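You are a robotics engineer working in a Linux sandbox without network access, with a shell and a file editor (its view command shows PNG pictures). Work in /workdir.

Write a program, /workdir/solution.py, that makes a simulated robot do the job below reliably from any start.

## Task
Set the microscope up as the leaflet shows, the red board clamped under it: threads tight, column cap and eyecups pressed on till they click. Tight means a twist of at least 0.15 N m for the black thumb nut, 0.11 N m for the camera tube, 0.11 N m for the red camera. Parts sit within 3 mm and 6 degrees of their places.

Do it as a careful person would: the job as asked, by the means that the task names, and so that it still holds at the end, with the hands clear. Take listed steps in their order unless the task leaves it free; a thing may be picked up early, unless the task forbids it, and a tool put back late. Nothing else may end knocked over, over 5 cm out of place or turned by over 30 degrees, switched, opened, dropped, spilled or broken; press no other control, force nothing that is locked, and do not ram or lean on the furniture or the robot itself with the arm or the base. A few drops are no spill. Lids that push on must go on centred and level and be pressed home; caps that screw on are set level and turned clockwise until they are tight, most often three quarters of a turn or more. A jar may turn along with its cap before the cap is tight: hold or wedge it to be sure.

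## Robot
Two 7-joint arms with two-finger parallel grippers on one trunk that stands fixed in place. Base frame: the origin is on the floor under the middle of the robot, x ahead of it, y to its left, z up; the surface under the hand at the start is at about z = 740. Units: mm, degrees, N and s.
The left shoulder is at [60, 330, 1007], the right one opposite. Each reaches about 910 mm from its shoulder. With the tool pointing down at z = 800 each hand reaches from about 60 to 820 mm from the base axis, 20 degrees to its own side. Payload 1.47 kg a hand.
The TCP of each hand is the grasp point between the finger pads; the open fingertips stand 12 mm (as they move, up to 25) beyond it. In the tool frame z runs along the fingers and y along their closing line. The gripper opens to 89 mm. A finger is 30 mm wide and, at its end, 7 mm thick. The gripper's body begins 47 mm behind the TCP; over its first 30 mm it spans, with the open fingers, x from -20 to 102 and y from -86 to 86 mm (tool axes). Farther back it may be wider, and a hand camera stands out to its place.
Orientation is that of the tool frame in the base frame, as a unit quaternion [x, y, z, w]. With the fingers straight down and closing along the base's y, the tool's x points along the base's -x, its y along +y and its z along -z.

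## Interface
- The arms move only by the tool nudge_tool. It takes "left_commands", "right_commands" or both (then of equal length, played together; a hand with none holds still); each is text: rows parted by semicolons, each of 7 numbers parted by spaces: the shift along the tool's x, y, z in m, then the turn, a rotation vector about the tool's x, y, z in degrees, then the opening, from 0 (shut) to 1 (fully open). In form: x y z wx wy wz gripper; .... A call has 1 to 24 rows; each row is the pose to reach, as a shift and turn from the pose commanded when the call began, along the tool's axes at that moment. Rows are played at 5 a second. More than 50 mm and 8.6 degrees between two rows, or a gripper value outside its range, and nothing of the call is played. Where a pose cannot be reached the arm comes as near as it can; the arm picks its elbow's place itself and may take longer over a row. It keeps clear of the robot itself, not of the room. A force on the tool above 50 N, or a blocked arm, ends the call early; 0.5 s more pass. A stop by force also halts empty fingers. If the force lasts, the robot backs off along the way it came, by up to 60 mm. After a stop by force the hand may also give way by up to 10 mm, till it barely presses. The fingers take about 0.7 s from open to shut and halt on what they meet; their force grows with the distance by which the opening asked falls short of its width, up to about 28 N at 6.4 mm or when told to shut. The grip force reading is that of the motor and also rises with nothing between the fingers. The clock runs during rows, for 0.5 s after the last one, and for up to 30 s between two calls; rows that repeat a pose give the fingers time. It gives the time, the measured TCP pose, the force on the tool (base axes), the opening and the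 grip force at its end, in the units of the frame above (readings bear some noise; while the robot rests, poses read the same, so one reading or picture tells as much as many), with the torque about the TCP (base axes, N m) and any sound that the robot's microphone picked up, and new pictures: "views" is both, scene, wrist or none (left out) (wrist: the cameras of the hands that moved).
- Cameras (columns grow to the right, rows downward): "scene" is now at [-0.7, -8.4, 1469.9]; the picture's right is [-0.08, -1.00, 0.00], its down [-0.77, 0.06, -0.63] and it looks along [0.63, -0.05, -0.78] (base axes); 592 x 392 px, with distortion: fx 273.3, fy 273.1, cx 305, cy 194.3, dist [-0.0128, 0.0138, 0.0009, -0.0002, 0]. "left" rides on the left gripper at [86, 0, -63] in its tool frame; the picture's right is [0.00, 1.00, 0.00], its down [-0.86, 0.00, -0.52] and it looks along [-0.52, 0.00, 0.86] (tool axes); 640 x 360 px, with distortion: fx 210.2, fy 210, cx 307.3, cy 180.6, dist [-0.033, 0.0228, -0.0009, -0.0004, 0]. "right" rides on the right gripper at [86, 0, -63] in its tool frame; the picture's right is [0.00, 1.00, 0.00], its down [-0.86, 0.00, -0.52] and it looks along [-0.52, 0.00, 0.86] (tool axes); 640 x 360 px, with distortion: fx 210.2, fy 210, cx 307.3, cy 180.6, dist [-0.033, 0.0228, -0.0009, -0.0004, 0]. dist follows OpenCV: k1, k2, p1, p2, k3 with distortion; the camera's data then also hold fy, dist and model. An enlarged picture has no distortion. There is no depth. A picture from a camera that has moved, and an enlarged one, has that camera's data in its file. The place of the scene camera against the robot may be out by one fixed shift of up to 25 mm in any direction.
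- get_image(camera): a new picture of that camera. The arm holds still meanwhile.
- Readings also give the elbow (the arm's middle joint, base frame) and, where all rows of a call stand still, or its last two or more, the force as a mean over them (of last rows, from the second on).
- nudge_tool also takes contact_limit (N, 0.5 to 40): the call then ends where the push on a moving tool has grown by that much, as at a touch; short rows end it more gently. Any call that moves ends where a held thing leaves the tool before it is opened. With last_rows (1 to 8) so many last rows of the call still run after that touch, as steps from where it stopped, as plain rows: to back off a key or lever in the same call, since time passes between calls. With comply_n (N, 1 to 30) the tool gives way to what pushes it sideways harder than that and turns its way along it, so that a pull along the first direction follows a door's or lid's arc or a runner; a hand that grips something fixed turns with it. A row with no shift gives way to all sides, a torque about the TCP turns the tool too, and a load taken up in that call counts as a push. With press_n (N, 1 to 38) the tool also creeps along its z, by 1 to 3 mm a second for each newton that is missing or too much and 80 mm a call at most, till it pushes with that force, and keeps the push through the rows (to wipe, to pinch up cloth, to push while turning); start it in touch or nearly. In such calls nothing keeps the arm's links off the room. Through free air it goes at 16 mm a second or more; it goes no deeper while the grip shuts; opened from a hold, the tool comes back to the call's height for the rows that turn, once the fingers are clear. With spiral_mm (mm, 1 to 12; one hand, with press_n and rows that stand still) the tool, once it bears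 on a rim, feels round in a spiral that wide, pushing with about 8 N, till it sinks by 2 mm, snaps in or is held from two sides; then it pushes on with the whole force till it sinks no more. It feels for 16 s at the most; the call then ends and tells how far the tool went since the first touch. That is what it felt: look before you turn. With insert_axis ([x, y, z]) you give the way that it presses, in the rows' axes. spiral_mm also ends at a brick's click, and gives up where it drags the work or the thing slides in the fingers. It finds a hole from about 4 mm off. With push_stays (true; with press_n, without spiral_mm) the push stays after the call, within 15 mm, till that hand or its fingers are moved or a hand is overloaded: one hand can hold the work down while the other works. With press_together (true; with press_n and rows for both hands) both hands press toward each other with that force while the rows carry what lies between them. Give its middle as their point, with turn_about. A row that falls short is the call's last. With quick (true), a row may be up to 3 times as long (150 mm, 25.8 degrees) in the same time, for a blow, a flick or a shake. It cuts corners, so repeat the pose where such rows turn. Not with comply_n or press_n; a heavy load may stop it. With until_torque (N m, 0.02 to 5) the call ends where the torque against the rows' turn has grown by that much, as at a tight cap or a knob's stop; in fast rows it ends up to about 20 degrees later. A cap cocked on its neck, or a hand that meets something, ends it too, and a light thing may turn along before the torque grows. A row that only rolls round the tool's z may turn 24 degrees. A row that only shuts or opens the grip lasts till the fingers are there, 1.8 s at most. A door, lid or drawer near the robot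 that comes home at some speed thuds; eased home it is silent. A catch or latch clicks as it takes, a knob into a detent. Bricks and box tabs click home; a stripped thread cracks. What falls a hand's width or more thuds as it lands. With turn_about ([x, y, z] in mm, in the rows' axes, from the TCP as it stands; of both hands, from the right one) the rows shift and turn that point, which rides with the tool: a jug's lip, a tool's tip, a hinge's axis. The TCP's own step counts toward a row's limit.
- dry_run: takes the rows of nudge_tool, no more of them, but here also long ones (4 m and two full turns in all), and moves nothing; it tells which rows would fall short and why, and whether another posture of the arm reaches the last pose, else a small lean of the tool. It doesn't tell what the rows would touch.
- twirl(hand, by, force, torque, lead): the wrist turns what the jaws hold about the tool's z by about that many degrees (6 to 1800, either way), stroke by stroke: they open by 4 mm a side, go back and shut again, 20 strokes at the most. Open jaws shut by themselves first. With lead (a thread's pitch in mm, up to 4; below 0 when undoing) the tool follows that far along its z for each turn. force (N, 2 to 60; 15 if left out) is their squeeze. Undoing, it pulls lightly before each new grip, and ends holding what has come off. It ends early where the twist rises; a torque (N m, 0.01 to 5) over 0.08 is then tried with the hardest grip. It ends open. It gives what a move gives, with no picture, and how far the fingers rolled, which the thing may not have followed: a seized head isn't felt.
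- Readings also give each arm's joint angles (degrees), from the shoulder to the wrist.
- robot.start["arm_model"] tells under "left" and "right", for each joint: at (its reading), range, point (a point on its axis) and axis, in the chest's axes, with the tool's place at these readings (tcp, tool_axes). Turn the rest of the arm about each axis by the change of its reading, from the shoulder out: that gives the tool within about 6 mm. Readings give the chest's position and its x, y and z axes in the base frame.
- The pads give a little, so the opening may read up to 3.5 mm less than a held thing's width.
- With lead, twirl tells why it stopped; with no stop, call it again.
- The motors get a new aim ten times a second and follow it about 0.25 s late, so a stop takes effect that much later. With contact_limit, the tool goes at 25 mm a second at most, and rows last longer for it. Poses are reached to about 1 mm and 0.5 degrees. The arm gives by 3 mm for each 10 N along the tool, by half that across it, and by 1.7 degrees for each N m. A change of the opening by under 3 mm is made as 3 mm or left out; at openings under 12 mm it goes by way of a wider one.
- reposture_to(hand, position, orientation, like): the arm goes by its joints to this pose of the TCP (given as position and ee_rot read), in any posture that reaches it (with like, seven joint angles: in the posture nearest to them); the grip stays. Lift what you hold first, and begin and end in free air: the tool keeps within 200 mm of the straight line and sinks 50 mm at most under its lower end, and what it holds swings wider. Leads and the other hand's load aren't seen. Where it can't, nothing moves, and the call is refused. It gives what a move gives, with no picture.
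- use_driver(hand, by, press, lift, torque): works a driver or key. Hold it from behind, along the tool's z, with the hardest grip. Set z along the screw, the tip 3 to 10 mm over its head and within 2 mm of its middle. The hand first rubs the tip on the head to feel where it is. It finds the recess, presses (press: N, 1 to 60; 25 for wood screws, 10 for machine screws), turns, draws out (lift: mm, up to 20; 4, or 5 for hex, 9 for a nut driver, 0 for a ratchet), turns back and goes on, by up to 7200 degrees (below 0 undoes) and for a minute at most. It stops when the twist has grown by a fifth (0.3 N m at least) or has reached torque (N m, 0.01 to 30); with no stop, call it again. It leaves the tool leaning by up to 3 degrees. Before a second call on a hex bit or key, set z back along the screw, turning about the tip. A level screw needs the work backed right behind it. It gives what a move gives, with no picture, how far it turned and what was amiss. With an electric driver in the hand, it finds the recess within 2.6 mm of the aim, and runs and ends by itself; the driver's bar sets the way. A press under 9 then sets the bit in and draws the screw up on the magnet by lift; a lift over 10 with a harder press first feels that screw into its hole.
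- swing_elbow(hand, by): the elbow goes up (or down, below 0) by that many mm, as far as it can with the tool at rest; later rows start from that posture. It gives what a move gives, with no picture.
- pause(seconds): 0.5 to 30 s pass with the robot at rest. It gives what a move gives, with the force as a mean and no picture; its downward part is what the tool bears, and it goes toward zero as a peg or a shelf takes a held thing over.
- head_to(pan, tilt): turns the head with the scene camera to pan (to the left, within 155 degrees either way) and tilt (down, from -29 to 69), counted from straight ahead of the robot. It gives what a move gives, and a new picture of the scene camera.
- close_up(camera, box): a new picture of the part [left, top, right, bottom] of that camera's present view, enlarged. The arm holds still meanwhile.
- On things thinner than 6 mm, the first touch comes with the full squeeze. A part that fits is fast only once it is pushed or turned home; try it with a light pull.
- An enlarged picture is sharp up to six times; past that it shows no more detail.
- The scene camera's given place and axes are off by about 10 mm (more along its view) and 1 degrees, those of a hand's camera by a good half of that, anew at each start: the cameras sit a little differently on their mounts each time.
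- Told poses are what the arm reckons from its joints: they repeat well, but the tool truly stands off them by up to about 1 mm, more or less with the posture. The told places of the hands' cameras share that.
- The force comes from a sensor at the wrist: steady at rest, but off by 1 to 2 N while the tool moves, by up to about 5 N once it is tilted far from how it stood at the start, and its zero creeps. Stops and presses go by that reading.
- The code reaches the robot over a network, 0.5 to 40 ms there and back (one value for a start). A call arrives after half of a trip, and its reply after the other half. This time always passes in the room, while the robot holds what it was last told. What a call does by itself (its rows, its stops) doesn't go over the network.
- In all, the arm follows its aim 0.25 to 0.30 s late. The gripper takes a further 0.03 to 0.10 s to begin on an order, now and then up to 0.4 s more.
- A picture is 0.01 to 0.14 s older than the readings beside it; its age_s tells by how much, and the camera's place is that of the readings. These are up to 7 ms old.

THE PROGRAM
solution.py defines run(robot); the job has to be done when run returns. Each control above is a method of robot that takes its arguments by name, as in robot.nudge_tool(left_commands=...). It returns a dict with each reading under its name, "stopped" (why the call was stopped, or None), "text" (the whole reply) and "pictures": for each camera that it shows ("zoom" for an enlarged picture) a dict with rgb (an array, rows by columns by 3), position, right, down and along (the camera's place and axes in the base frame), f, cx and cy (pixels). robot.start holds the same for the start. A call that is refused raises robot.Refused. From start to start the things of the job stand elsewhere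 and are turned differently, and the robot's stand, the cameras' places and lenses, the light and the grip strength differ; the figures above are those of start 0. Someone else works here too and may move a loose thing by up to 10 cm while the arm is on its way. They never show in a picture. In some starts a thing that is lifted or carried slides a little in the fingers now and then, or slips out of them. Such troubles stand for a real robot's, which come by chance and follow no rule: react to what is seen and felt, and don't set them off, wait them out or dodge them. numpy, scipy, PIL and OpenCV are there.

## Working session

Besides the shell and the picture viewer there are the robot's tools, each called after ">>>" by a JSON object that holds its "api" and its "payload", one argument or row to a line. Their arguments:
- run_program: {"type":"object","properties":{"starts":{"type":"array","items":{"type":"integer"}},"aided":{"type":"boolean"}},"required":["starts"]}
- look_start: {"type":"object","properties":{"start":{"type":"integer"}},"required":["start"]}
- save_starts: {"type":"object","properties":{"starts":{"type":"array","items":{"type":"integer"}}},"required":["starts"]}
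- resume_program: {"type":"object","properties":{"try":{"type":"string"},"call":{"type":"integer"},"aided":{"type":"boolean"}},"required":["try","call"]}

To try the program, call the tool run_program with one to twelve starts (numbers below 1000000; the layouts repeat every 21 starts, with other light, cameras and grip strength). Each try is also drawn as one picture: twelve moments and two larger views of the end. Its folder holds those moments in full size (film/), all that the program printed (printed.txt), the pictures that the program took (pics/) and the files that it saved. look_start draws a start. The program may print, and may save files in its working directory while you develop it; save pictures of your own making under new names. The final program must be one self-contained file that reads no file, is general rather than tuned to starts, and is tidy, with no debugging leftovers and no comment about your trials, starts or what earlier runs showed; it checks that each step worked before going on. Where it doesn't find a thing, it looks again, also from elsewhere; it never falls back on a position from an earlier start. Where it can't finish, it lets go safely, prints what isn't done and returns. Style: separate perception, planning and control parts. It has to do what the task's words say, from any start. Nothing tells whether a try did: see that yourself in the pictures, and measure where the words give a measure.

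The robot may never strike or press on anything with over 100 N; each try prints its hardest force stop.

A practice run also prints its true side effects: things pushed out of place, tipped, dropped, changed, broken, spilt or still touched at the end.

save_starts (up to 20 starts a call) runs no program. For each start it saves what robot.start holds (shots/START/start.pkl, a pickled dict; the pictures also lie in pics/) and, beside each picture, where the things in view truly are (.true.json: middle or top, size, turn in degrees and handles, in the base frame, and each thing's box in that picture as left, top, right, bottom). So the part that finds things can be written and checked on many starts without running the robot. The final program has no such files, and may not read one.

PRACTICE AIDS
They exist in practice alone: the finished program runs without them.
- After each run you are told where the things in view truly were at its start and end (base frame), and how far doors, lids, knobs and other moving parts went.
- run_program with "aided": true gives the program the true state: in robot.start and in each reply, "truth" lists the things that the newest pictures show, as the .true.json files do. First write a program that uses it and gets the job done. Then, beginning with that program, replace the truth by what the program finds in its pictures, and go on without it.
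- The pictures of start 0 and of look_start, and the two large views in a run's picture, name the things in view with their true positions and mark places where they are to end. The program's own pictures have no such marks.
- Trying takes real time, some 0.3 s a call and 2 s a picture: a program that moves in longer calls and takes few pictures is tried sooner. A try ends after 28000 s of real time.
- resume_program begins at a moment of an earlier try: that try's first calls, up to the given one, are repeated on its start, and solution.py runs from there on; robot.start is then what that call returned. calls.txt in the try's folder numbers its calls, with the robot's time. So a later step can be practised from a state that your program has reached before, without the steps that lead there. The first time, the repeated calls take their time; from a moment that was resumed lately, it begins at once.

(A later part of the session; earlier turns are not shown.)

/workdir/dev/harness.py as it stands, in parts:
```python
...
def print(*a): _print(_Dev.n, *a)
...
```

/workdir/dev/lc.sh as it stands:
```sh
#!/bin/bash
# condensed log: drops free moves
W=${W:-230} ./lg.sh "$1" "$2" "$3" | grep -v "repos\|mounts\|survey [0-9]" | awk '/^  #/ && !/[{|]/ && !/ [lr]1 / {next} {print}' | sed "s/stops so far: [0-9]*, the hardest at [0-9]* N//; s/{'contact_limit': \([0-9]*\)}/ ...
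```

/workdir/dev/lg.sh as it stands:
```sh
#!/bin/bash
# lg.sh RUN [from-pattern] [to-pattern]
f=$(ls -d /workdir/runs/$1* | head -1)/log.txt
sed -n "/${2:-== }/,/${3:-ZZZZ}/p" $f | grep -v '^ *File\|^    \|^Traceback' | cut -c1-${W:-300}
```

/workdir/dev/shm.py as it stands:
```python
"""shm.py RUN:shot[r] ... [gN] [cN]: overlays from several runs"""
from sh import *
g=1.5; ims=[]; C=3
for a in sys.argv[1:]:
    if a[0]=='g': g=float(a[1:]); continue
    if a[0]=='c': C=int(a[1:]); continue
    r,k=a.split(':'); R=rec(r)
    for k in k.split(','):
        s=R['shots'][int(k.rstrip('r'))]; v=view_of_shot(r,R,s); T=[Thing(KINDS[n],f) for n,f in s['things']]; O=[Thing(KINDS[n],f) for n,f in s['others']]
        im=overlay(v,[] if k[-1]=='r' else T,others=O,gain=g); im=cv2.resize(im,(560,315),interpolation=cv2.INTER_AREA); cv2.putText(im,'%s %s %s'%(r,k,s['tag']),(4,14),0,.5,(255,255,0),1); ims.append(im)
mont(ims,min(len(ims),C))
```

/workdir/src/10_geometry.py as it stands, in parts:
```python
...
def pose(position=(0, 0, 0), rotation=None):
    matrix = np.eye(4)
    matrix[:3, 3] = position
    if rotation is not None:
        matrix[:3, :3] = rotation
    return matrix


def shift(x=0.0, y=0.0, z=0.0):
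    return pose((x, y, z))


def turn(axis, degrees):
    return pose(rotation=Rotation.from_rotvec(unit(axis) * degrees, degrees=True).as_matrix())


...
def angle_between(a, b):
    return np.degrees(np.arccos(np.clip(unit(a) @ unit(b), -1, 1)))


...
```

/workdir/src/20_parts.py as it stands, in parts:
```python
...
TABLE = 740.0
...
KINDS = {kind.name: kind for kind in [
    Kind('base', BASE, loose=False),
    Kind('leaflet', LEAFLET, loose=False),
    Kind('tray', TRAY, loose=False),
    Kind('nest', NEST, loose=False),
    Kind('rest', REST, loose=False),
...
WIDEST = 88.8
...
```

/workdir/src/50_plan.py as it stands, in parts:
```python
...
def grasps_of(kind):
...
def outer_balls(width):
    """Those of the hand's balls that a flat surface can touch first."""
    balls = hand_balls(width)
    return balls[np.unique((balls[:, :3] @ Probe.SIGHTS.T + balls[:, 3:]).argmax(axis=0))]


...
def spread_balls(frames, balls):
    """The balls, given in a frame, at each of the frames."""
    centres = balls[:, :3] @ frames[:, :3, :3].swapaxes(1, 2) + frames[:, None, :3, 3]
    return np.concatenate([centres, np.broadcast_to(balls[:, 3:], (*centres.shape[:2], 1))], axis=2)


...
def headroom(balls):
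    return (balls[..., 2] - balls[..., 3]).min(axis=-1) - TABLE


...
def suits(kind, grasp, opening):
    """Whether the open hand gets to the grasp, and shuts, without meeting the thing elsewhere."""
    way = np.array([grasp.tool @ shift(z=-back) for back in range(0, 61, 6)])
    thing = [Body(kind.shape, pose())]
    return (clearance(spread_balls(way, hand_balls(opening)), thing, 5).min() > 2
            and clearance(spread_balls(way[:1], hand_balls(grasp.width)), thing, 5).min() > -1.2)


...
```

```bash
cd /workdir/dev; export OMP_NUM_THREADS=1 OPENBLAS_NUM_THREADS=1; W=190 ./lg.sh 024_start8 "== arm" "== cap" | grep -B6 -A1 "TROUBLE" | grep -v "^ stand\|^ placed\|^ lower\|^ insert\|None$" | cut -c1-190; python3 shm.py 024_start8:233,233r,258,192 c2 2>&1 | tail -3; sed -n 100,216p ../src/20_parts.py
```

```text
  #455 t832 nudge r3 p(769.2 -237.9 848.6) F(-0.1 -0.4 -0.1) T(0.10 -0.04 0.01) w38.3 g0  
 refit lamp True (793.0 -230.7 786.2) tilt 0.0 d (-0.8 -0.5 0.0) a0.2 q(0.71 0.75) shot 73
  #457 t833 nudge r1 p(775.7 -236.7 819.8) F(-0.2 -0.4 0.1) T(0.10 -0.04 0.00) w38.3 g0  
  #458 t836 nudge r12 p(784.9 -233.9 785.9) F(-0.2 -0.3 0.0) T(0.08 -0.03 -0.01) w38.3 g0 {'contact_limit': 6} 
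  #459 t837 nudge r1 p(784.9 -234.1 786.0) F(0.0 -0.8 0.2) T(0.08 -0.04 0.01) w24.1 g28  
  #460 t838 nudge r8 p(784.7 -233.4 814.2) F(-0.4 -0.5 -0.7) T(0.10 -0.06 0.01) w6.7 g27 {'contact_limit': 18} stopped in row 6 (right hand): the held thing left the tool; the commanded pose
 !! TROUBLE it slipped out of the fingers
  #461 t839 nudge r1 p(784.7 -233.5 814.3) F(-0.2 -0.7 -0.1) T(0.11 -0.04 0.01) w15.9 g0  
--
 refit tube True (632.9 -535.4 754.4) tilt 90.0 d (-1.0 -0.7 0.0) a1.0 q(0.64 0.63) shot 98
  #515 t977 nudge r1 p(632.3 -548.5 802.8) F(-0.4 -0.5 0.0) T(0.10 -0.09 -0.04) w43.5 g0  
  #516 t980 nudge r12 p(631.9 -539.8 768.5) F(-0.2 -0.4 0.2) T(0.09 -0.07 -0.02) w43.5 g0 {'contact_limit': 6} 
  #517 t981 nudge r1 p(631.9 -539.7 769.0) F(0.0 -0.4 0.3) T(0.08 -0.03 0.00) w29.9 g28  
  #518 t983 nudge r9 p(632.6 -538.6 809.4) F(0.0 -0.4 -0.6) T(0.09 -0.03 -0.03) w29.9 g28 {'contact_limit': 18} 
  #519 t985 nudge r24 p(633.5 -537.8 899.3) F(0.0 -0.4 0.1) T(0.09 -0.03 -0.02) w0.0 g16  stopped in row 4 (right hand): the held thing left the tool; the commanded pose is now the measured 
 !! TROUBLE it slipped out of the fingers
  #520 t986 nudge r1 p(633.5 -537.9 899.3) F(-0.1 -0.5 0.2) T(0.09 -0.05 -0.02) w8.1 g0  
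--
 refit head True (820.4 166.4 784.4) tilt 0.0 d (1.3 0.4 0.2) a0.2 q(0.57 0.51) shot 127
  #575 t1079 nudge l2 p(783.9 147.0 818.5) F(-0.6 0.2 -0.2) T(-0.02 -0.09 -0.03) w68.4 g0  
  #576 t1082 nudge l12 p(799.7 155.3 787.7) F(-0.4 0.3 -0.4) T(-0.02 -0.07 -0.04) w68.4 g0 {'contact_limit': 6} 
  #577 t1084 nudge l1 p(799.6 155.3 787.7) F(-0.4 0.1 -0.4) T(0.05 -0.05 -0.02) w53.9 g28  
  #578 t1086 nudge l8 p(798.9 155.2 827.7) F(-0.3 0.1 -4.6) T(-0.03 0.01 -0.02) w53.9 g28 {'contact_limit': 18} 
  #579 t1088 nudge l15 p(739.8 175.6 937.9) F(-0.3 0.5 -0.5) T(-0.03 -0.05 -0.04) w0.0 g20  heard: thud | stopped in row 8 (left hand): the held thing left the tool; the commanded pose is no
 !! TROUBLE it slipped out of the fingers
  #580 t1089 nudge l1 p(739.9 175.6 938.1) F(-0.1 0.3 -0.4) T(-0.02 -0.02 -0.03) w8.1 g0  
    name: str
    shape: Shape
    symmetry: int = 1
    loose: bool = True
    perches: tuple = (3,)
    tilts: tuple = (0,)
    reversible: bool = False
    soft: bool = False
    mark: str = None
    guises: int = 1

    ROUND = 24

    @property
    def turns(self):
        """The turns about z that leave it looking the same."""
        return [turn(Z, 360 * k / self.symmetry) for k in range(self.symmetry)]

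    @cached_property
    def rests(self):
        """Its stable attitudes on a level top, upright first, as frames under its centre."""
        ups = [Z]
        for up in self.shape.stable_ups() if self.loose else ():
            if min(angle_between(one, other) for one in self.alike(up) for other in ups) > 20:
                ups.append(up)
        tipped = [inverse(aligned(pose(), up)) for up in ups]
        lowest = [carry(tip, self.shape.hull)[:, 2].min() if self.loose else 0.0 for tip in tipped]
        middle = self.shape.skin[0].mean(axis=0)
        return [shift(*-carry(tip, middle)[:2], -low) @ tip for tip, low in zip(tipped, lowest)]

    @cached_property
    def ups(self):
        """All the directions, in its own frame, that point up in a stable attitude."""
        return np.array([up for rest in self.rests for up in self.alike(rest[2, :3])])

    def alike(self, direction):
        return [carry(spin, direction * (1, side, side)) for spin in self.turns for side in SIDES[:1 + self.reversible]]

    def levelled(self, frame):
        """The frame turned about the thing's middle into the nearest stable attitude."""
        up, middle = frame[:3, :3] @ self.ups[(self.ups @ frame[2, :3]).argmax()], pose(carry(frame, self.shape.centre))
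        return middle @ inverse(aligned(pose(), up)) @ inverse(middle) @ frame

    def unrest(self, frame):
        """By how many degrees it is out of the nearest stable attitude."""
        return gap(frame, self.levelled(frame))[1]

    def righted(self, frame):
        """The same place: with z up if the thing is the same upside down, and with y level if it is round."""
        if self.reversible and frame[2, 2] < 0:
            frame = frame @ pose(self.shape.centre) @ turn(X, 180) @ pose(-self.shape.centre)
        return frame @ turn(Z, heading(frame[2])) if self.symmetry == self.ROUND else frame

    def oddness(self, frame):
        """By how many degrees its tilt differs from the ways in which it mostly lies."""
        return np.abs(np.subtract(self.tilts, angle_between(frame[:3, 2], Z))).min()

    def nearest(self, frame, model):
        """The frame for the same place that is most like the model."""
        if self.reversible and frame[:3, 2] @ model[:3, 2] < 0:
            frame = frame @ pose(self.shape.centre) @ turn(X, 180) @ pose(-self.shape.centre)
        if self.symmetry == self.ROUND:
            return frame @ turn(Z, heading(model[:3, 0] @ frame[:3, :3]))
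        return min((frame @ spin for spin in self.turns), key=lambda like: gap(like, model)[1])

    def apart(self, first, second):
        """Distance and angle between two of its places, whichever way it is turned."""
        distance = np.linalg.norm(carry(first, self.shape.centre) - carry(second, self.shape.centre))
        if self.symmetry == self.ROUND:
            return distance, angle_between(first[:3, 2], second[:3, 2])
        return distance, min(gap(first @ spin, second)[1] for spin in self.turns)


class Thing(Body):
    def __init__(self, kind, frame):
        super().__init__(kind.shape, frame)
        self.kind = kind


KINDS = {kind.name: kind for kind in [
    Kind('base', BASE, loose=False),
    Kind('leaflet', LEAFLET, loose=False),
    Kind('tray', TRAY, loose=False),
    Kind('nest', NEST, loose=False),
    Kind('rest', REST, loose=False),
    Kind('holder', HOLDER, 2),
    Kind('board', BOARD, perches=(2, 13), mark='dark', guises=2),
    Kind('clamp', CLAMP, 2, perches=(2, 13), reversible=True),
    Kind('nut', NUT, Kind.ROUND),
    Kind('sleeve', SLEEVE, 4, reversible=True),
    Kind('arm', ARM),
    Kind('cap', CAP, 4),
    Kind('zoom', ZOOM, mark='red', guises=4),
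    Kind('head', HEAD, tilts=(0, 34)),
    Kind('eyepiece', EYEPIECE, Kind.ROUND),
    Kind('eyecup', EYECUP, Kind.ROUND, soft=True),
    Kind('tube', TUBE, Kind.ROUND, tilts=(0, 90)),
    Kind('camera', CAMERA, 4),
    Kind('lamp', LAMP)]}

HAND_CAMERA = shift(86.17, 0, -62.26) @ turn(Y, -31.13) @ turn(Z, 90)
WIDEST = 88.8


def fingertip(width):
    """How far the fingertips stand beyond the TCP at this opening."""
    return np.sqrt(55 ** 2 - (width / 2 - 8.93) ** 2) - 29.74


def finger_solids(width):
    solids = []
    for side in SIDES:
        pad = shift(0, side * width / 2, fingertip(width)) @ turn(X, -90 * side)
        solids += [block('dark', 29.3, 38, 0, 1.95, frame=pad @ shift(y=20.1 * side), corner=3),
                   block('dark', 32, 40, 1.95, 6.9, frame=pad @ shift(y=20 * side), corner=3.9),
                   block('dark', 17.9, 36, 6.9, 11.7, frame=pad @ shift(y=25.4 * side), corner=4)]
    return solids
```

View /tmp/m.png

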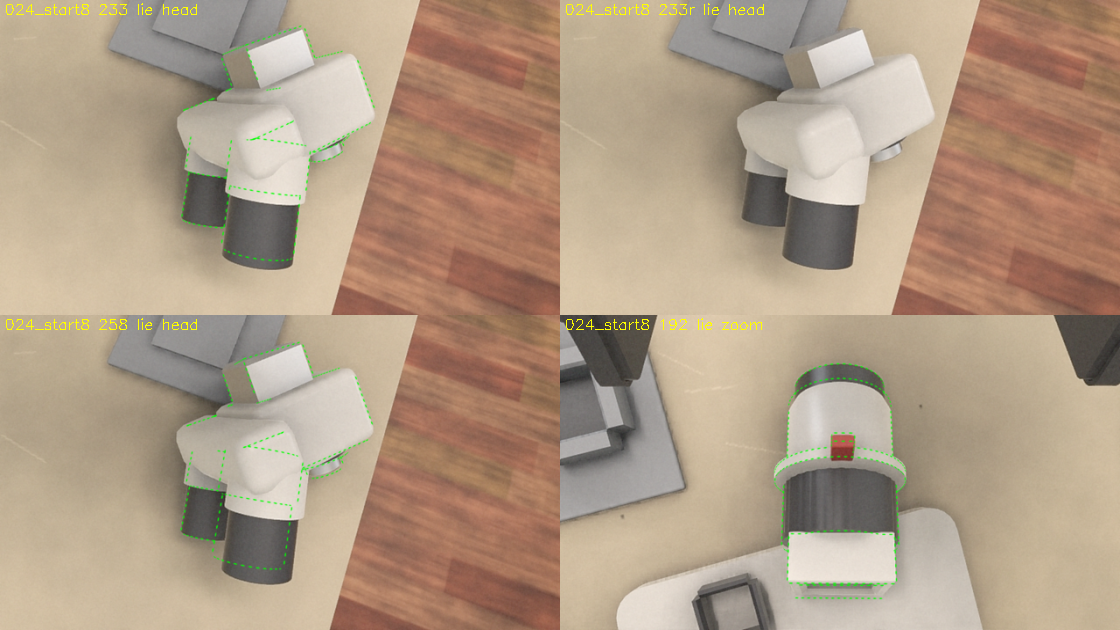

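```bash
cd /workdir/dev; W=200 ./lc.sh 024_start0 "== cap" "== zoom" | grep -v "^ stand\|^ plan\|^ TRUTH" | sed -n '3,60p' | cut -c1-200
```

```text
 refit cap True (426.9 -233.0 748.0) tilt 0.0 d (0.2 0.3 0.0) a0.0 q(0.66 0.76) s93
  #544 t1077 r12 p(432.1 -236.0 769.3) F(0.0 0.6 -0.6) T(-0.09 0.02 0.04) w48.3 g0 c6 
  #545 t1078 r1 p(432.0 -236.0 769.2) F(0.0 0.3 -0.5) T(-0.05 0.00 0.03) w34.0 g28  
  #546 t1080 r8 p(431.3 -235.9 808.8) F(0.1 0.3 -0.8) T(-0.06 0.03 0.02) w34.0 g28 c18 
 held True (3.8 0.2 -0.8 0.0 3.2 -0.0) q(0.57) s94
  #552 t1092 r14 p(690.3 -88.0 990.7) F(0.5 0.3 0.9) T(-0.07 -0.02 -0.01) w34.0 g28 c5 row4 TOUCH
 lower left 18.0
 insert False (0.5 -0.2 18.0)
 held True (0.1 0.1 -0.2 0.0 0.6 -0.1) q(0.46 0.47 0.21 0.45 0.42 0.31 0.18 0.04) s97
  #557 t1097 r14 p(689.9 -88.1 990.8) F(0.4 0.8 0.2) T(-0.07 -0.01 0.00) w34.0 g28 c5 row3 TOUCH
 lower left 18.4
 insert False (0.1 0.1 18.4)
 held True (-0.1 0.0 -0.0 0.0 0.5 -0.0) q(0.41 0.41 0.24 0.43 0.32 0.31 0.19 0.10) s100
  #562 t1102 r14 p(690.2 -87.4 990.6) F(0.2 0.6 -0.2) T(-0.07 0.00 -0.02) w34.0 g28 c5 row3 TOUCH
 lower left 18.2
 insert False (0.1 0.2 18.2)
 !! TROUBLE it does not go in
 held True (1.1 0.0 0.5 0.0 -2.4 -0.0) q(0.53) s103
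  #568 t1114 r14 p(436.4 -238.3 777.7) F(-0.1 0.4 -0.1) T(-0.09 0.01 0.04) w34.0 g28 c5 row5 TOUCH
 lower left 10.2
  #569 t1115 r1 p(436.3 -238.3 777.6) F(0.1 0.5 -0.6) T(-0.08 0.02 0.03) w48.3 g0  
 refit cap True (430.3 -235.5 748.0) tilt 0.0 d (0.2 0.4 -1.2) a3.1 q(0.64 0.63 0.50 0.57) s124
  #605 t1195 r1 p(467.5 -255.4 904.5) F(0.2 0.7 -0.6) T(-0.10 0.04 0.03) w88.4 g0  
 refit cap True (430.2 -235.5 748.0) tilt 0.0 d (-0.1 0.1 -0.0) a0.0 q(0.59 0.59) s125
 refit cap True (430.7 -235.7 748.0) tilt 0.0 d (0.5 -0.3 0.0) a0.0 q(0.60 0.75) s126
  #610 t1200 r12 p(436.0 -238.6 768.7) F(0.1 0.4 -0.3) T(-0.05 0.02 0.02) w48.3 g0 c6 
  #611 t1202 r1 p(436.1 -238.2 769.1) F(0.2 0.8 0.7) T(-0.05 0.01 0.03) w34.0 g28  
  #612 t1204 r9 p(435.4 -238.2 809.0) F(0.1 0.3 -0.8) T(-0.04 0.03 0.02) w34.0 g28 c18 
 held True (-0.1 -0.0 -0.0 0.0 -0.6 -0.0) q(0.44 0.44 0.35 0.43 0.27 0.26 0.25 0.12) s127
  #618 t1219 r14 p(693.1 -89.5 975.1) F(0.2 -0.6 0.3) T(-0.09 0.05 -0.04) w34.0 g28 c5 row14 TOUCH
 lower left 1.0
 insert True (-0.4 -0.9 1.0)
  #619 t1221 r5 p(693.2 -89.4 974.8) F(-3.4 -3.4 8.4) T(-0.12 0.14 -0.07) w34.0 g28 {'press_n': 8} 
  #622 t1224 r1 p(692.7 -89.5 971.9) F(0.1 0.5 -0.3) T(-0.08 -0.01 -0.03) w41.2 g0  
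  #626 t1231 r13 p(706.7 -87.1 990.4) F(-0.1 0.5 0.7) T(-0.08 0.02 0.00) w14.1 g0 c5 row13 TOUCH
 lower left 2.4
== zoom  call 639  real 2136s
```

```bash
cd /workdir/dev; for s in 1 2 4 5 8 10 12 14 16; do echo "start $s"; W=170 ./lc.sh 024_start$s/ "== cap" "== zoom" | grep "lower left\|insert\|held\|since the first\|TROUB\|snap" | head -12 | sed 's/  #\([0-9]*\) t[0-9]* /#\1 /; s/T([^)]*)//; s/{.press_n[^}]*}//; s/the [a-z]* tool went since the first touch//' | cut -c1-120; done
```

```text
start 1
start 2
start 4
start 5
start 8
start 10
start 12
start 14
start 16sed: can't read /workdir/runs/024_start1/calls.txt/log.txt: Not a directory
sed: can't read /workdir/runs/024_start2/calls.txt/log.txt: Not a directory
sed: can't read /workdir/runs/024_start4/calls.txt/log.txt: Not a directory
sed: can't read /workdir/runs/024_start5/calls.txt/log.txt: Not a directory
sed: can't read /workdir/runs/024_start8/calls.txt/log.txt: Not a directory
sed: can't read /workdir/runs/024_start10/calls.txt/log.txt: Not a directory
sed: can't read /workdir/runs/024_start12/calls.txt/log.txt: Not a directory
sed: can't read /workdir/runs/024_start14/calls.txt/log.txt: Not a directory
sed: can't read /workdir/runs/024_start16/calls.txt/log.txt: Not a directory
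```

```bash
cd /workdir/dev; export OMP_NUM_THREADS=1 OPENBLAS_NUM_THREADS=1; sed -i 's#f=$(ls -d /workdir/runs/$1\* | head -1)/log.txt#f=$( (ls -d /workdir/runs/$1 2>/dev/null || ls -d /workdir/runs/$1*) | head -1)/log.txt#' lg.sh; for s in 1 2 4 5 8 10 12 14 16; do echo "start $s"; W=170 ./lc.sh 024_start$s "== cap" "== zoom" | grep "lower left\|insert\|held\|since the first\|TROUB" | head -9 | sed 's/  #\([0-9]*\) t[0-9]* /#\1 /; s/T([^)]*)//; s/{.press_n[^}]*}//; s/the [a-z]* tool went since the first touch//' | cut -c1-100 | tr '\n' ';'; echo; done; python3 shm.py 024_start0:94,94r,97,127 c2 g2.5
```

```text
start 1
 held True (0.2 0.1 -4.1 -0.1 8.0 0.1) q(0.40 0.52) s142; lower left 16.2; insert False (-0.1 -0.1 16.2); held True (0.1 0.0 -0.1 -0.0 0.0 0.1) q(0.44 0.53 0.28 0.43 0.34 0.22 0.22 0.23) s145; lower left 16.2; insert False (-0.2 0.2 16.2); held True (-0.0 0.0 0.0 -0.0 -0.0 0.0) q(0.46 0.46 0.38 0.44 0.30 0.21 0.21 0.21) s148; lower left 16.2; insert False (0.3 -0.4 16.2);
start 2
 held True (-0.2 0.1 0.6 -0.1 -0.4 0.1) q(0.55) s86; lower left 10.3;#520 r3 p(702.2 -40.1 974.9) F(-1.0 -0.2 1.8)  w34.0 g28  : [3.0, ; insert True (3.3 1.6 0.9); lower left 2.3;
start 4
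 held True (-0.3 0.1 0.7 -0.2 -0.6 0.1) q(0.55) s116; lower left 6.3; insert True (0.3 0.5 6.3); lower left 1.5;
start 5
 held True (-0.8 -0.1 -0.6 0.0 0.1 -0.0) q(0.58) s96; lower left 6.2; insert True (0.7 0.0 6.2); lower left 2.5;
start 8
 held True (-0.0 -0.1 0.7 0.0 -0.1 -0.0) q(0.53) s166; lower left 6.6; insert True (0.2 0.1 6.6); lower left 1.6;
start 10
 held True (-0.9 0.0 0.7 -0.0 -0.2 0.0) q(0.50) s117; lower left 6.1; insert True (0.9 0.2 6.1); lower left 2.2;
start 12
 held True (0.3 -0.0 1.0 -0.0 -2.2 0.1) q(0.56) s92; lower left 1.2; insert True (0.9 -0.3 1.2); lower left 2.4;
start 14
 held True (-0.0 0.0 0.6 0.0 0.1 -0.0) q(0.60) s91; lower left 0.8; insert True (0.5 -0.7 0.8); lower left 2.2;
start 16
 held True (-0.1 0.0 0.1 0.0 0.9 -0.0) q(0.47 0.45 0.54 0.35 0.20 0.25 0.27 0.23) s116; lower left 7.2; insert True (0.2 0.3 7.2); lower left 2.2;
```

View /tmp/m.png

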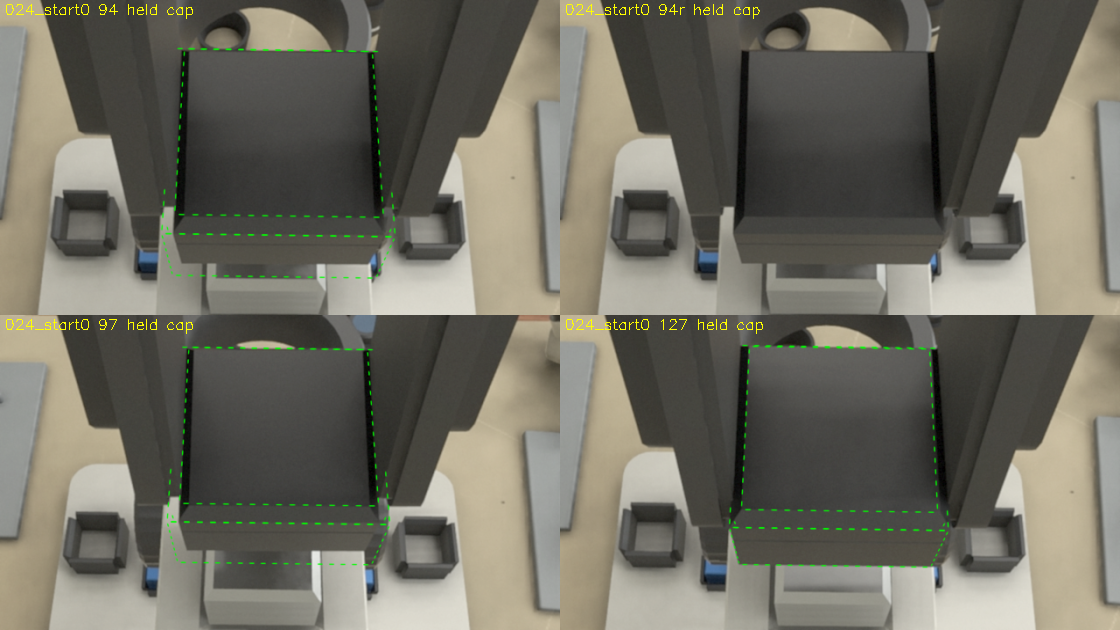

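```bash
cd /workdir/dev; for s in 1 10 15 4; do echo "start $s"; W=150 ./lc.sh 024_start$s "== left nut" "== sleeve" | grep -B14 "did not get hold" | grep "plan\|refit\|lower\|w[0-9.]* g2\|held" | sed 's/  #\([0-9]*\) t[0-9]* /#\1 /; s/T([^)]*)//' | cut -c1-140;  W=150 ./lc.sh 024_start$s "== left nut" "== sleeve" | grep -A12 "did not get hold" | grep "plan\|refit" | head -4; done; echo; W=150 ./lc.sh 024_start1 "== sleeve" "== arm" | grep -B8 -A8 "met something" | sed 's/T([^)]*)//'
```

```text
start 1
#142 l14 p(601.4 3.9 820.7) F(0.0 -0.1 0.8)  w23.6 g28 c5 row8 TOUCH
 lower left 6.4
 plan 2.0s nut right w24 g0/0.3 (630,-208,740 l0 r30 o38)>(602,-83,784 l0 r39 o31)
 refit nut True (630.5 -207.4 746.5) tilt 0.0 d (-0.3 1.0 0.0) a0.0 q(0.71 0.55 0.59 0.38 0.76) s56
 refit nut True (631.0 -207.7 746.5) tilt 0.0 d (0.6 -0.2 0.0) a0.0 q(0.72 0.74) s57
#251 r1 p(631.3 -208.0 769.9) F(-0.3 -0.2 0.0)  w0.0 g21  
 plan 3.2s nut right w24 g0/0.3 (609,-301,740 l0 r202 o38)>(603,-83,783 l0 r39 o31)
 refit nut True (611.7 -300.8 746.5) tilt 0.0 d (1.8 0.8 0.0) a0.0 q(0.74 0.54 0.56 0.36 0.72) s78
 refit nut True (611.9 -301.0 746.5) tilt 0.0 d (0.2 -0.2 -0.0) a0.0 q(0.71 0.75) s79
start 10
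#138 r14 p(603.1 3.6 820.6) F(-0.2 0.2 0.6)  w24.1 g28 c5 row9 TOUCH
 lower left 5.9
 plan 2.2s nut right w24 g0/0.3 (503,-540,740 l0 r177 o38)>(602,-83,783 l0 r24 o31)
 refit nut True (504.4 -540.3 746.5) tilt 0.0 d (0.5 0.2 0.0) a0.0 q(0.71 0.53 0.56 0.41 0.70) s56
 refit nut True (503.6 -540.9 746.5) tilt 0.0 d (-0.8 -0.6 -0.0) a0.0 q(0.55 0.75) s57
#252 r1 p(504.0 -541.0 770.5) F(0.1 0.2 0.1)  w0.0 g22  
 plan 2.3s nut right w24 g0/0.3 (460,-506,740 l0 r90 o38)>(602,-83,783 l0 r24 o31)
 refit nut True (461.4 -506.0 746.5) tilt 0.0 d (0.6 0.8 -0.0) a0.0 q(0.76 0.57 0.57 0.38 0.75) s78
 refit nut True (461.7 -506.4 746.5) tilt 0.0 d (0.3 -0.4 0.0) a0.0 q(0.70 0.77) s79
start 15
#140 l14 p(601.6 5.1 820.8) F(0.5 0.0 0.7)  w23.7 g28 c5 row9 TOUCH
 lower left 6.5
 plan 2.6s nut right w24 g0/0.3 (510,-560,740 l0 r22 o38)>(601,-82,783 l0 r40 o31)
 refit nut True (511.2 -559.5 746.5) tilt 0.0 d (0.4 0.6 -0.0) a0.0 q(0.75 0.54 0.55 0.41 0.75) s56
 refit nut True (510.8 -558.7 746.5) tilt 0.0 d (-0.4 0.8 -0.0) a0.0 q(0.67 0.76) s57
#252 r1 p(511.0 -558.5 770.4) F(0.3 -0.1 0.6)  w0.0 g23  
 plan 2.2s nut right w24 g0/0.3 (426,-563,740 l0 r97 o38)>(602,-83,783 l0 r40 o31)
 refit nut True (427.3 -562.6 746.5) tilt 0.0 d (0.6 1.2 -0.0) a0.0 q(0.75 0.55 0.57 0.40 0.73) s78
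 refit nut True (427.3 -561.4 746.5) tilt 0.0 d (-0.0 1.2 -0.0) a0.0 q(0.57 0.77) s79
start 4
 plan 3.7s nut right w24 g7/0.6 (742,-295,740 l8 r37 o38)>(602,-96,783 l7 r101 o31)
 refit nut True (742.7 -295.2 746.5) tilt 0.0 d (0.5 0.7 -0.0) a0.0 q(0.74 0.54 0.55 0.39 0.75) s53
 refit nut True (742.8 -295.9 746.5) tilt 0.0 d (0.1 -0.7 0.0) a0.0 q(0.64 0.74) s54
#155 r1 p(740.1 -293.9 770.2) F(-0.3 -0.1 0.0)  w0.0 g22  
 plan 3.3s nut right w24 g7/0.9 (733,-349,740 l8 r129 o38)>(601,-97,783 l8 r80 o31)
 refit nut True (733.6 -348.5 746.5) tilt 0.0 d (0.5 0.6 -0.0) a0.0 q(0.76 0.56 0.68 0.39 0.74) s75
 refit nut True (734.0 -348.0 746.5) tilt 0.0 d (0.4 0.5 0.0) a0.0 q(0.71 0.75) s76

== sleeve  call 472  real 1283s
 plan 34.6s sleeve left w38 g34/1.7 (896,180,740 l35 r167 o52)>(465,300,740 l34 r73 o52)
 refit sleeve True (893.8 179.7 795.0) tilt 0.0 d (-2.4 -1.2 -0.0) a0.8 q(0.82 0.72) s86
 refit sleeve True (893.3 179.5 795.0) tilt 0.0 d (-0.5 -0.2 0.0) a0.0 q(0.71 0.64) s87
  #477 t840 l1 p(865.9 191.6 869.2) F(0.5 0.4 1.3)  w52.0 g0  
  #478 t844 l13 p(883.0 181.0 836.0) F(-0.2 0.7 0.4)  w52.0 g0 c6 
 !! TROUBLE the fingers met something
  #479 t845 l1 p(883.0 181.0 835.9) F(0.1 0.7 0.5)  w60.8 g0  
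  #480 t848 l6 p(855.8 191.4 876.7) F(-0.1 0.2 0.5)  w60.8 g0 c15 
 stand True base (601.3 -39.7 739.8 0.0 0.0 -0.0) q(0.55) s99
 plan 20.0s sleeve left w38 g34/1.7 (893,179,739 l35 r166 o52)>(465,300,740 l34 r73 o52)
 refit sleeve True (893.5 179.7 795.0) tilt 0.0 d (0.2 0.2 -0.0) a0.0 q(0.84 0.72) s112
 refit sleeve True (893.7 180.1 795.0) tilt 0.0 d (0.2 0.4 0.0) a0.1 q(0.74 0.64) s113
  #516 t908 l12 p(884.1 183.2 838.7) F(-0.4 0.7 0.8)  w52.0 g0 c6 
  #517 t908 l1 p(884.2 183.3 839.0) F(0.1 0.6 1.1)  w38.0 g28  
```

```bash
cd /workdir/dev; export OMP_NUM_THREADS=1 OPENBLAS_NUM_THREADS=1; cp -r ../src src_ctx11; cat /tmp/p5.txt | cut -c1-150; cat > p6.py <<'E'
"""p6.py KIND: which rests are linked by one grasp, on a bare table (geometry only: table, self, lean <= 62)"""
from p4 import *
for name in sys.argv[1:]:
    k=KINDS[name]; G=grasps_of(k); R=k.rests; ok=np.zeros((len(R),len(G)),bool); ln=np.full(ok.shape,99.)
    for i,rest in enumerate(R):
        fr=np.array([shift(z=TABLE)@rest@s for s in k.turns]+([shift(z=TABLE)@rest@pose(k.shape.centre)@turn(X,180)@pose(-k.shape.centre)@s for s in k.turns] if 0 else []))
        for j,g in enumerate(G):
            T=fr@g.tool; L=np.degrees(np.arccos(-T[:,2,2].clip(-1,1))); T=T[L<63]; L=L[L<63]
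            if not len(T): continue
            h=np.minimum(headroom(spread_balls(T,outer_balls(g.width))),headroom(spread_balls(T,outer_balls(min(g.width+7,WIDEST)))))>1.2
            if h.any() and suits(k,g,round(min(g.width+7,WIDEST),1)): ok[i,j]=True; ln[i,j]=L[h].min()
    print(name,len(G),'grasps')
    for i,rest in enumerate(R):
        print('  %d tilt %3.0f up %s n=%3d |'%(i,angle_between(rest[:3,2],Z),rest[2,:3].round(1),ok[i].sum()),' '.join('%d:%d/l%d'%(j,(ok[i]&ok[j]).sum(),np.maximum(ln[i],ln[j]).min()) for j in range(len(R)) if j!=i and (ok[i]&ok[j]).any()))
E
python3 p6.py nut cap eyecup eyepiece tube zoom clamp holder arm head lamp camera sleeve
```

```text
holder tilt 0 up [0. 0. 1.] 1/l8 2/l7 1/l7 8s
holder tilt 90 up [-1. -0.  0.] 2/l47 2/l49 NO@0(560,354) 29s
holder tilt 90 up [ 0. -1. -0.] 1/l49 1/l48 1/l48 11s
holder tilt 138 up [ 0.7  0.  -0.7] NO@0(535,369) NO@0(696,-311) NO@0(666,-345) 24s
holder tilt 180 up [-0. -0. -1.] 2/l49 3/l59 3/l49 51s
board tilt 0 up [0. 0. 1.] NO@0(537,364) NO@0(517,389) NO@0(767,34) 9s
board tilt 90 up [ 1. -0.  0.] NO@0(654,400) LOOP LOOP 517s
board tilt 90 up [-1.  0. -0.] LOOP NO@0(742,125) LOOP 166s
board tilt 90 up [0. 1. 0.] NO@1(690,149) NO@1(763,148) NO@0(720,109) 68s
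board tilt 168 up [-0.2  0.1 -1. ] NO@0(520,323) NO@0(773,-158) NO@0(530,307) 24s
board tilt 168 up [ 0.2  0.1 -1. ] NO@0(722,128) NO@0(708,84) NO@0(666,-279) 25s
board tilt 90 up [ 0. -1. -0.] NO@2(665,-350) NO@1(709,-382) NO@0(615,58) 35s
clamp tilt 0 up [0. 0. 1.] 1/l0 1/l7 1/l0 3s
clamp tilt 90 up [ 1.  0. -0.] NO@0(730,86) NO@0(701,-333) NO@0(556,352) 16s
clamp tilt 90 up [0. 1. 0.] 4/l61 3/l54 3/l59 57s
nut tilt 0 up [0. 0. 1.] 1/l0 1/l8 1/l0 12s
nut tilt 90 up [ 0.9 -0.5 -0. ] 3/l59 3/l62 3/l59 104s
nut tilt 180 up [ 0.  0. -1.] NO@0(736,117) 3/l62 NO@0(516,-26) 272s
nut tilt 41 up [-0.6  0.3  0.8] 1/l35 1/l21 1/l35 31s
sleeve tilt 0 up [0. 0. 1.] 1/l27 1/l27 1/l42 36s
sleeve tilt 90 up [-1. -0.  0.] 2/l49 2/l47 2/l49 337s
arm tilt 0 up [0. 0. 1.] 1/l34 2/l35 1/l27 17s
arm tilt 90 up [-1. -0.  0.] 2/l49 NO@0(779,-28) NO@0(662,-276) 102s
arm tilt 90 up [ 0. -1. -0.] 2/l49 1/l50 2/l48 39s
arm tilt 119 up [ 0.  -0.9 -0.5] NO@0(657,-315) 2/l50 2/l48 70s
arm tilt 165 up [ 0.3 -0.  -1. ] NO@0(464,291) NO@0(445,247) NO@0(729,146) 40s
arm tilt 96 up [-0.2  1.  -0.1] NO@0(757,-363) 1/l59 NO@0(632,390) 62s
arm tilt 90 up [ 1.  0. -0.] 2/l57 2/l48 NO@0(762,385) 36s
arm tilt 119 up [ 0.   0.9 -0.5] NO@0(677,146) 2/l59 NO@0(681,-323) 57s
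cap tilt 0 up [0. 0. 1.] 1/l15 1/l14 1/l27 5s
cap tilt 90 up [ 1.  0. -0.] 1/l48 2/l48 2/l48 14s
cap tilt 180 up [-0.  0. -1.] NO@0(721,147) NO@0(472,36) NO@0(488,311) 34s
zoom tilt 0 up [0. 0. 1.] 2/l7 1/l14 1/l7 23s
zoom tilt 113 up [-0.9 -0.  -0.4] 2/l48 2/l48 2/l48 115s
zoom tilt 180 up [-0. -0. -1.] NO@0(481,297) NO@0(714,135) NO@0(523,250) 209s
zoom tilt 90 up [-1.  0. -0.] 2/l48 2/l48 2/l48 85s
zoom tilt 65 up [-0.9 -0.   0.4] 2/l42 1/l41 1/l43 34s
zoom tilt 90 up [1.  0.3 0. ] 2/l50 3/l50 2/l49 111s
zoom tilt 90 up [ 0.3 -1.   0. ] 2/l49 1/l49 2/l49 84s
zoom tilt 82 up [ 1.  -0.3  0.1] 4/l49 2/l42 2/l42 121s
zoom tilt 82 up [-0.6  0.8  0.1] 1/l51 1/l59 1/l49 50s
zoom tilt 90 up [-0.3 -1.   0. ] 2/l50 2/l61 2/l60 93s
zoom tilt 90 up [-0.6 -0.8 -0. ] 2/l60 2/l49 2/l48 57s
zoom tilt 90 up [0.7 0.7 0. ] 3/l50 2/l47 2/l50 44s
zoom tilt 82 up [ 0.7 -0.7  0.1] 2/l60 2/l51 2/l50 51s
zoom tilt 90 up [0.3 1.  0. ] 1/l49 1/l59 2/l60 26s
zoom tilt 82 up [-0.3  1.   0.1] NO@0(689,-303) 2/l50 1/l41 57s
head tilt 0 up [0. 0. 1.] 2/l0 1/l21 1/l21 4s
head tilt 90 up [-1. -0.  0.] NO@0(442,103) NO@0(541,383) 1/l61 91s
head tilt 90 up [-0.4 -0.9  0. ] 3/l62 3/l62 NO@0(473,221) 43s
head tilt 35 up [ 0.  -0.6  0.8] 1/l40 1/l43 2/l40 5s
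head tilt 38 up [ 0.6 -0.   0.8] 1/l52 1/l52 1/l52 3s
head tilt 72 up [ 1.  -0.   0.3] 2/l44 2/l49 2/l37 17s
head tilt 52 up [-0.3 -0.7  0.6] NO@0(719,-325) 1/l48 1/l48 7s
head tilt 130 up [-0.4  0.7 -0.6] NO@0(697,-277) NO@0(462,-198) NO@0(621,-319) 102s
head tilt 44 up [-0.7 -0.   0.7] 1/l21 2/l27 1/l27 5s
head tilt 90 up [-0.9 -0.5  0. ] 2/l61 NO@0(470,192) NO@0(481,208) 21s
head tilt 150 up [ 0.5  0.  -0.9] NO@0(760,45) NO@0(743,360) NO@0(483,-162) 94s
head tilt 162 up [-0.3  0.  -0.9] NO@0(659,-317) 3/l61 2/l61 124s
head tilt 29 up [0.2 0.4 0.9] 2/l49 1/l44 1/l44 5s
head tilt 52 up [-0.3  0.7  0.6] 2/l38 2/l39 1/l48 5s
head tilt 102 up [-0.3  0.9 -0.2] NO@0(443,72) NO@0(663,-288) NO@0(540,322) 23s
head tilt 90 up [-0.9  0.5 -0. ] NO@0(445,284) NO@0(732,164) NO@0(470,59) 48s
head tilt 130 up [-0.4 -0.7 -0.6] NO@0(725,-318) NO@0(753,118) NO@0(536,238) 136s
eyepiece tilt 0 up [0. 0. 1.] 1/l29 1/l29 1/l21 3s
eyepiece tilt 90 up [0.7 0.7 0. ] 2/l47 1/l55 1/l42 10s
eyepiece tilt 180 up [-0.  0. -1.] NO@0(706,-244) NO@0(776,-149) NO@0(673,-273) 10s
eyecup tilt 0 up [0. 0. 1.] 1/l29 1/l29 1/l29 3s
eyecup tilt 80 up [ 1.  -0.   0.2] 1/l55 1/l44 1/l42 11s
eyecup tilt 180 up [ 0. -0. -1.] NO@0(635,-283) NO@0(716,178) NO@0(735,-352) 15s
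tube tilt 0 up [0. 0. 1.] 1/l27 1/l35 1/l8 8s
tube tilt 90 up [0. 1. 0.] 3/l59 2/l59 4/l59 36s
tube tilt 180 up [ 0. -0. -1.] NO@0(525,351) 3/l59 NO@0(736,-332) 63s
camera tilt 0 up [0. 0. 1.] 1/l15 1/l34 2/l34 7s
camera tilt 90 up [1. 0. 0.] 2/l50 1/l50 2/l50 29s
camera tilt 90 up [0.7 0.7 0. ] 2/l50 2/l50 2/l50 18s
camera tilt 125 up [ 0.6 -0.6 -0.6] 2/l50 2/l50 2/l50 14s
camera tilt 49 up [0.  0.8 0.7] 1/l35 1/l34 1/l34 1s
camera tilt 180 up [ 0.  0. -1.] 2/l60 2/l59 2/l60 10s
lamp tilt 0 up [0. 0. 1.] 1/l7 1/l7 1/l27 6s
lamp tilt 90 up [0. 1. 0.] NO@0(785,7) 3/l47 2/l59 30s
lamp tilt 146 up [-0.6  0.  -0.8] NO@0(765,-220) 2/l42 2/l47 33s
lamp tilt 72 up [-1.   0.   0.3] 2/l44 1/l41 2/l37 27s
lamp tilt 77 up [-0.8 -0.5  0.2] NO@0(726,-258) 1/l59 1/l42 69s
lamp tilt 90 up [ 1.  0. -0.] NO@0(637,-277) NO@0(785,-222) 2/l48 20s
lamp tilt 90 up [ 0. -1. -0.] 2/l49 2/l59 NO@0(636,211) 25s
nut 609 grasps
  0 tilt   0 up [0. 0. 1.] n= 79 | 3:57/l21
  1 tilt  90 up [ 0.9 -0.5 -0. ] n=214 | 3:41/l30
  2 tilt 180 up [ 0.  0. -1.] n=  5 | 
  3 tilt  41 up [-0.6  0.3  0.8] n=185 | 0:57/l21 1:41/l30
cap 477 grasps
  0 tilt   0 up [0. 0. 1.] n=106 | 1:4/l49
  1 tilt  90 up [ 1.  0. -0.] n=196 | 0:4/l49
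  2 tilt 180 up [-0.  0. -1.] n=  8 | 
eyecup 429 grasps
  0 tilt   0 up [0. 0. 1.] n=102 | 1:15/l41
  1 tilt  80 up [ 1.  -0.   0.2] n=265 | 0:15/l41
  2 tilt 180 up [ 0. -0. -1.] n=  0 | 
eyepiece 378 grasps
  0 tilt   0 up [0. 0. 1.] n=139 | 1:20/l47
  1 tilt  90 up [0.7 0.7 0. ] n=203 | 0:20/l47
  2 tilt 180 up [-0.  0. -1.] n= 23 | 
tube 726 grasps
  0 tilt   0 up [0. 0. 1.] n=115 | 1:4/l54
  1 tilt  90 up [0. 1. 0.] n=293 | 0:4/l54 2:3/l59
  2 tilt 180 up [ 0. -0. -1.] n= 38 | 1:3/l59
zoom 4080 grasps
  0 tilt   0 up [0. 0. 1.] n=1128 | 1:12/l59 3:157/l48 4:386/l34 5:69/l49 6:38/l49 7:142/l42 8:138/l42 9:48/l49 10:69/l48 11:55/l47 12:141/l42 13:38/l49 14:116/l42
  1 tilt 113 up [-0.9 -0.  -0.4] n=166 | 0:12/l59 3:166/l14 4:154/l24 8:68/l31 9:6/l56 10:59/l29 14:6/l56
  2 tilt 180 up [-0. -0. -1.] n=  0 | 
  3 tilt  90 up [-1.  0. -0.] n=365 | 0:157/l48 1:166/l14 4:313/l15 8:154/l29 9:46/l52 10:127/l30 14:66/l52
  4 tilt  65 up [-0.9 -0.   0.4] n=548 | 0:386/l34 1:154/l24 3:313/l15 8:167/l29 9:32/l41 10:124/l29 14:66/l40
  5 tilt  90 up [1.  0.3 0. ] n=169 | 0:69/l49 7:101/l17 11:84/l15 12:36/l44 13:16/l41
  6 tilt  90 up [ 0.3 -1.   0. ] n= 56 | 0:38/l49 7:16/l41 9:40/l15 10:20/l39 12:52/l41
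  7 tilt  82 up [ 1.  -0.3  0.1] n=244 | 0:142/l42 5:101/l17 6:16/l41 11:16/l45 12:151/l16
  8 tilt  82 up [-0.6  0.8  0.1] n=253 | 0:138/l42 1:68/l31 3:154/l29 4:167/l29 10:12/l51 11:16/l45 13:36/l38 14:148/l16
  9 tilt  90 up [-0.3 -1.   0. ] n=106 | 0:48/l49 1:6/l56 3:46/l52 4:32/l41 6:40/l15 10:86/l15 12:36/l44
  10 tilt  90 up [-0.6 -0.8 -0. ] n=178 | 0:69/l48 1:59/l29 3:127/l30 4:124/l29 6:20/l39 8:12/l51 9:86/l15 12:20/l44
  11 tilt  90 up [0.7 0.7 0. ] n=128 | 0:55/l47 5:84/l15 7:16/l45 8:16/l45 12:16/l45 13:32/l41 14:16/l45
  12 tilt  82 up [ 0.7 -0.7  0.1] n=219 | 0:141/l42 5:36/l44 6:52/l41 7:151/l16 9:36/l44 10:20/l44 11:16/l45
  13 tilt  90 up [0.3 1.  0. ] n= 56 | 0:38/l49 5:16/l41 8:36/l38 11:32/l41 14:40/l17
  14 tilt  82 up [-0.3  1.   0.1] n=174 | 0:116/l42 1:6/l56 3:66/l52 4:66/l40 8:148/l16 11:16/l45 13:40/l17
clamp 222 grasps
  0 tilt   0 up [0. 0. 1.] n= 42 | 
  1 tilt  90 up [ 1.  0. -0.] n=  8 | 
  2 tilt  90 up [0. 1. 0.] n= 32 | 
holder 2016 grasps
  0 tilt   0 up [0. 0. 1.] n=734 | 1:66/l47 2:68/l48
  1 tilt  90 up [-1. -0.  0.] n= 78 | 0:66/l47
  2 tilt  90 up [ 0. -1. -0.] n=165 | 0:68/l48 4:27/l45
  3 tilt 138 up [ 0.7  0.  -0.7] n=  0 | 
  4 tilt 180 up [-0. -0. -1.] n= 33 | 2:27/l45
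arm 924 grasps
  0 tilt   0 up [0. 0. 1.] n=416 | 1:23/l47 2:15/l48 5:7/l50 6:67/l48
  1 tilt  90 up [-1. -0.  0.] n= 23 | 0:23/l47
  2 tilt  90 up [ 0. -1. -0.] n= 25 | 0:15/l48 3:9/l28
  3 tilt 119 up [ 0.  -0.9 -0.5] n=  9 | 2:9/l28
  4 tilt 165 up [ 0.3 -0.  -1. ] n=  8 | 6:4/l44
  5 tilt  96 up [-0.2  1.  -0.1] n= 17 | 0:7/l50 7:9/l28
  6 tilt  90 up [ 1.  0. -0.] n=118 | 0:67/l48 4:4/l44
  7 tilt 119 up [ 0.   0.9 -0.5] n=  9 | 5:9/l28
head 1356 grasps
  0 tilt   0 up [0. 0. 1.] n=140 | 1:2/l61 3:132/l34 4:131/l22 5:80/l37 6:50/l47 8:60/l22 12:140/l25 13:50/l47
  1 tilt  90 up [-1. -0.  0.] n=  4 | 0:2/l61 3:2/l61 6:2/l61 7:2/l60 8:2/l61 10:2/l60 11:2/l60 12:2/l61 13:2/l61 16:2/l60
  2 tilt  90 up [-0.4 -0.9  0. ] n=  0 | 
  3 tilt  35 up [ 0.  -0.6  0.8] n=135 | 0:132/l34 1:2/l61 4:126/l35 5:75/l44 6:50/l47 8:60/l35 12:135/l34 13:50/l47
  4 tilt  38 up [ 0.6 -0.   0.8] n=177 | 0:131/l22 3:126/l35 5:126/l22 6:41/l50 8:51/l43 10:13/l60 12:154/l25 13:41/l50
  5 tilt  72 up [ 1.  -0.   0.3] n=171 | 0:80/l37 3:75/l44 4:126/l22 6:8/l58 8:6/l58 10:58/l45 12:103/l35 13:8/l58
  6 tilt  52 up [-0.3 -0.7  0.6] n= 50 | 0:50/l47 1:2/l61 3:50/l47 4:41/l50 5:8/l58 8:41/l47 12:50/l47 13:50/l47
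  7 tilt 130 up [-0.4  0.7 -0.6] n=  6 | 1:2/l60 10:6/l49 11:6/l41 16:6/l41
  8 tilt  44 up [-0.7 -0.   0.7] n= 60 | 0:60/l22 1:2/l61 3:60/l35 4:51/l43 5:6/l58 6:41/l47 12:60/l35 13:41/l47
  9 tilt  90 up [-0.9 -0.5  0. ] n=  0 | 
  10 tilt 150 up [ 0.5  0.  -0.9] n= 95 | 1:2/l60 4:13/l60 5:58/l45 7:6/l49 11:26/l29 16:6/l49
  11 tilt 162 up [-0.3  0.  -0.9] n= 26 | 1:2/l60 7:6/l41 10:26/l29 16:6/l41
  12 tilt  29 up [0.2 0.4 0.9] n=163 | 0:140/l25 1:2/l61 3:135/l34 4:154/l25 5:103/l35 6:50/l47 8:60/l35 13:50/l47
  13 tilt  52 up [-0.3  0.7  0.6] n= 50 | 0:50/l47 1:2/l61 3:50/l47 4:41/l50 5:8/l58 6:50/l47 8:41/l47 12:50/l47
  14 tilt 102 up [-0.3  0.9 -0.2] n=  0 | 
  15 tilt  90 up [-0.9  0.5 -0. ] n=  0 | 
  16 tilt 130 up [-0.4 -0.7 -0.6] n=  6 | 1:2/l60 7:6/l41 10:6/l49 11:6/l41
lamp 2304 grasps
  0 tilt   0 up [0. 0. 1.] n=673 | 1:12/l47 3:120/l37 4:91/l41 5:53/l48 6:12/l48
  1 tilt  90 up [0. 1. 0.] n= 59 | 0:12/l47 2:4/l54
  2 tilt 146 up [-0.6  0.  -0.8] n=198 | 1:4/l54 3:46/l40 4:25/l40 6:4/l54
  3 tilt  72 up [-1.   0.   0.3] n=200 | 0:120/l37 2:46/l40 4:110/l28
  4 tilt  77 up [-0.8 -0.5  0.2] n=157 | 0:91/l41 2:25/l40 3:110/l28 6:2/l57
  5 tilt  90 up [ 1.  0. -0.] n=100 | 0:53/l48
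  6 tilt  90 up [ 0. -1. -0.] n= 59 | 0:12/l48 2:4/l54 4:2/l57
camera 231 grasps
  0 tilt   0 up [0. 0. 1.] n=134 | 1:21/l47 2:16/l47 4:89/l27
  1 tilt  90 up [1. 0. 0.] n= 87 | 0:21/l47 3:24/l37 4:62/l25 5:1/l59
  2 tilt  90 up [0.7 0.7 0. ] n= 22 | 0:16/l47
  3 tilt 125 up [ 0.6 -0.6 -0.6] n= 42 | 1:24/l37 4:7/l54 5:7/l37
  4 tilt  49 up [0.  0.8 0.7] n=132 | 0:89/l27 1:62/l25 3:7/l54
  5 tilt 180 up [ 0.  0. -1.] n=  8 | 1:1/l59 3:7/l37
sleeve 552 grasps
  0 tilt   0 up [0. 0. 1.] n=354 | 1:52/l47
  1 tilt  90 up [-1. -0.  0.] n=147 | 0:52/l47
```

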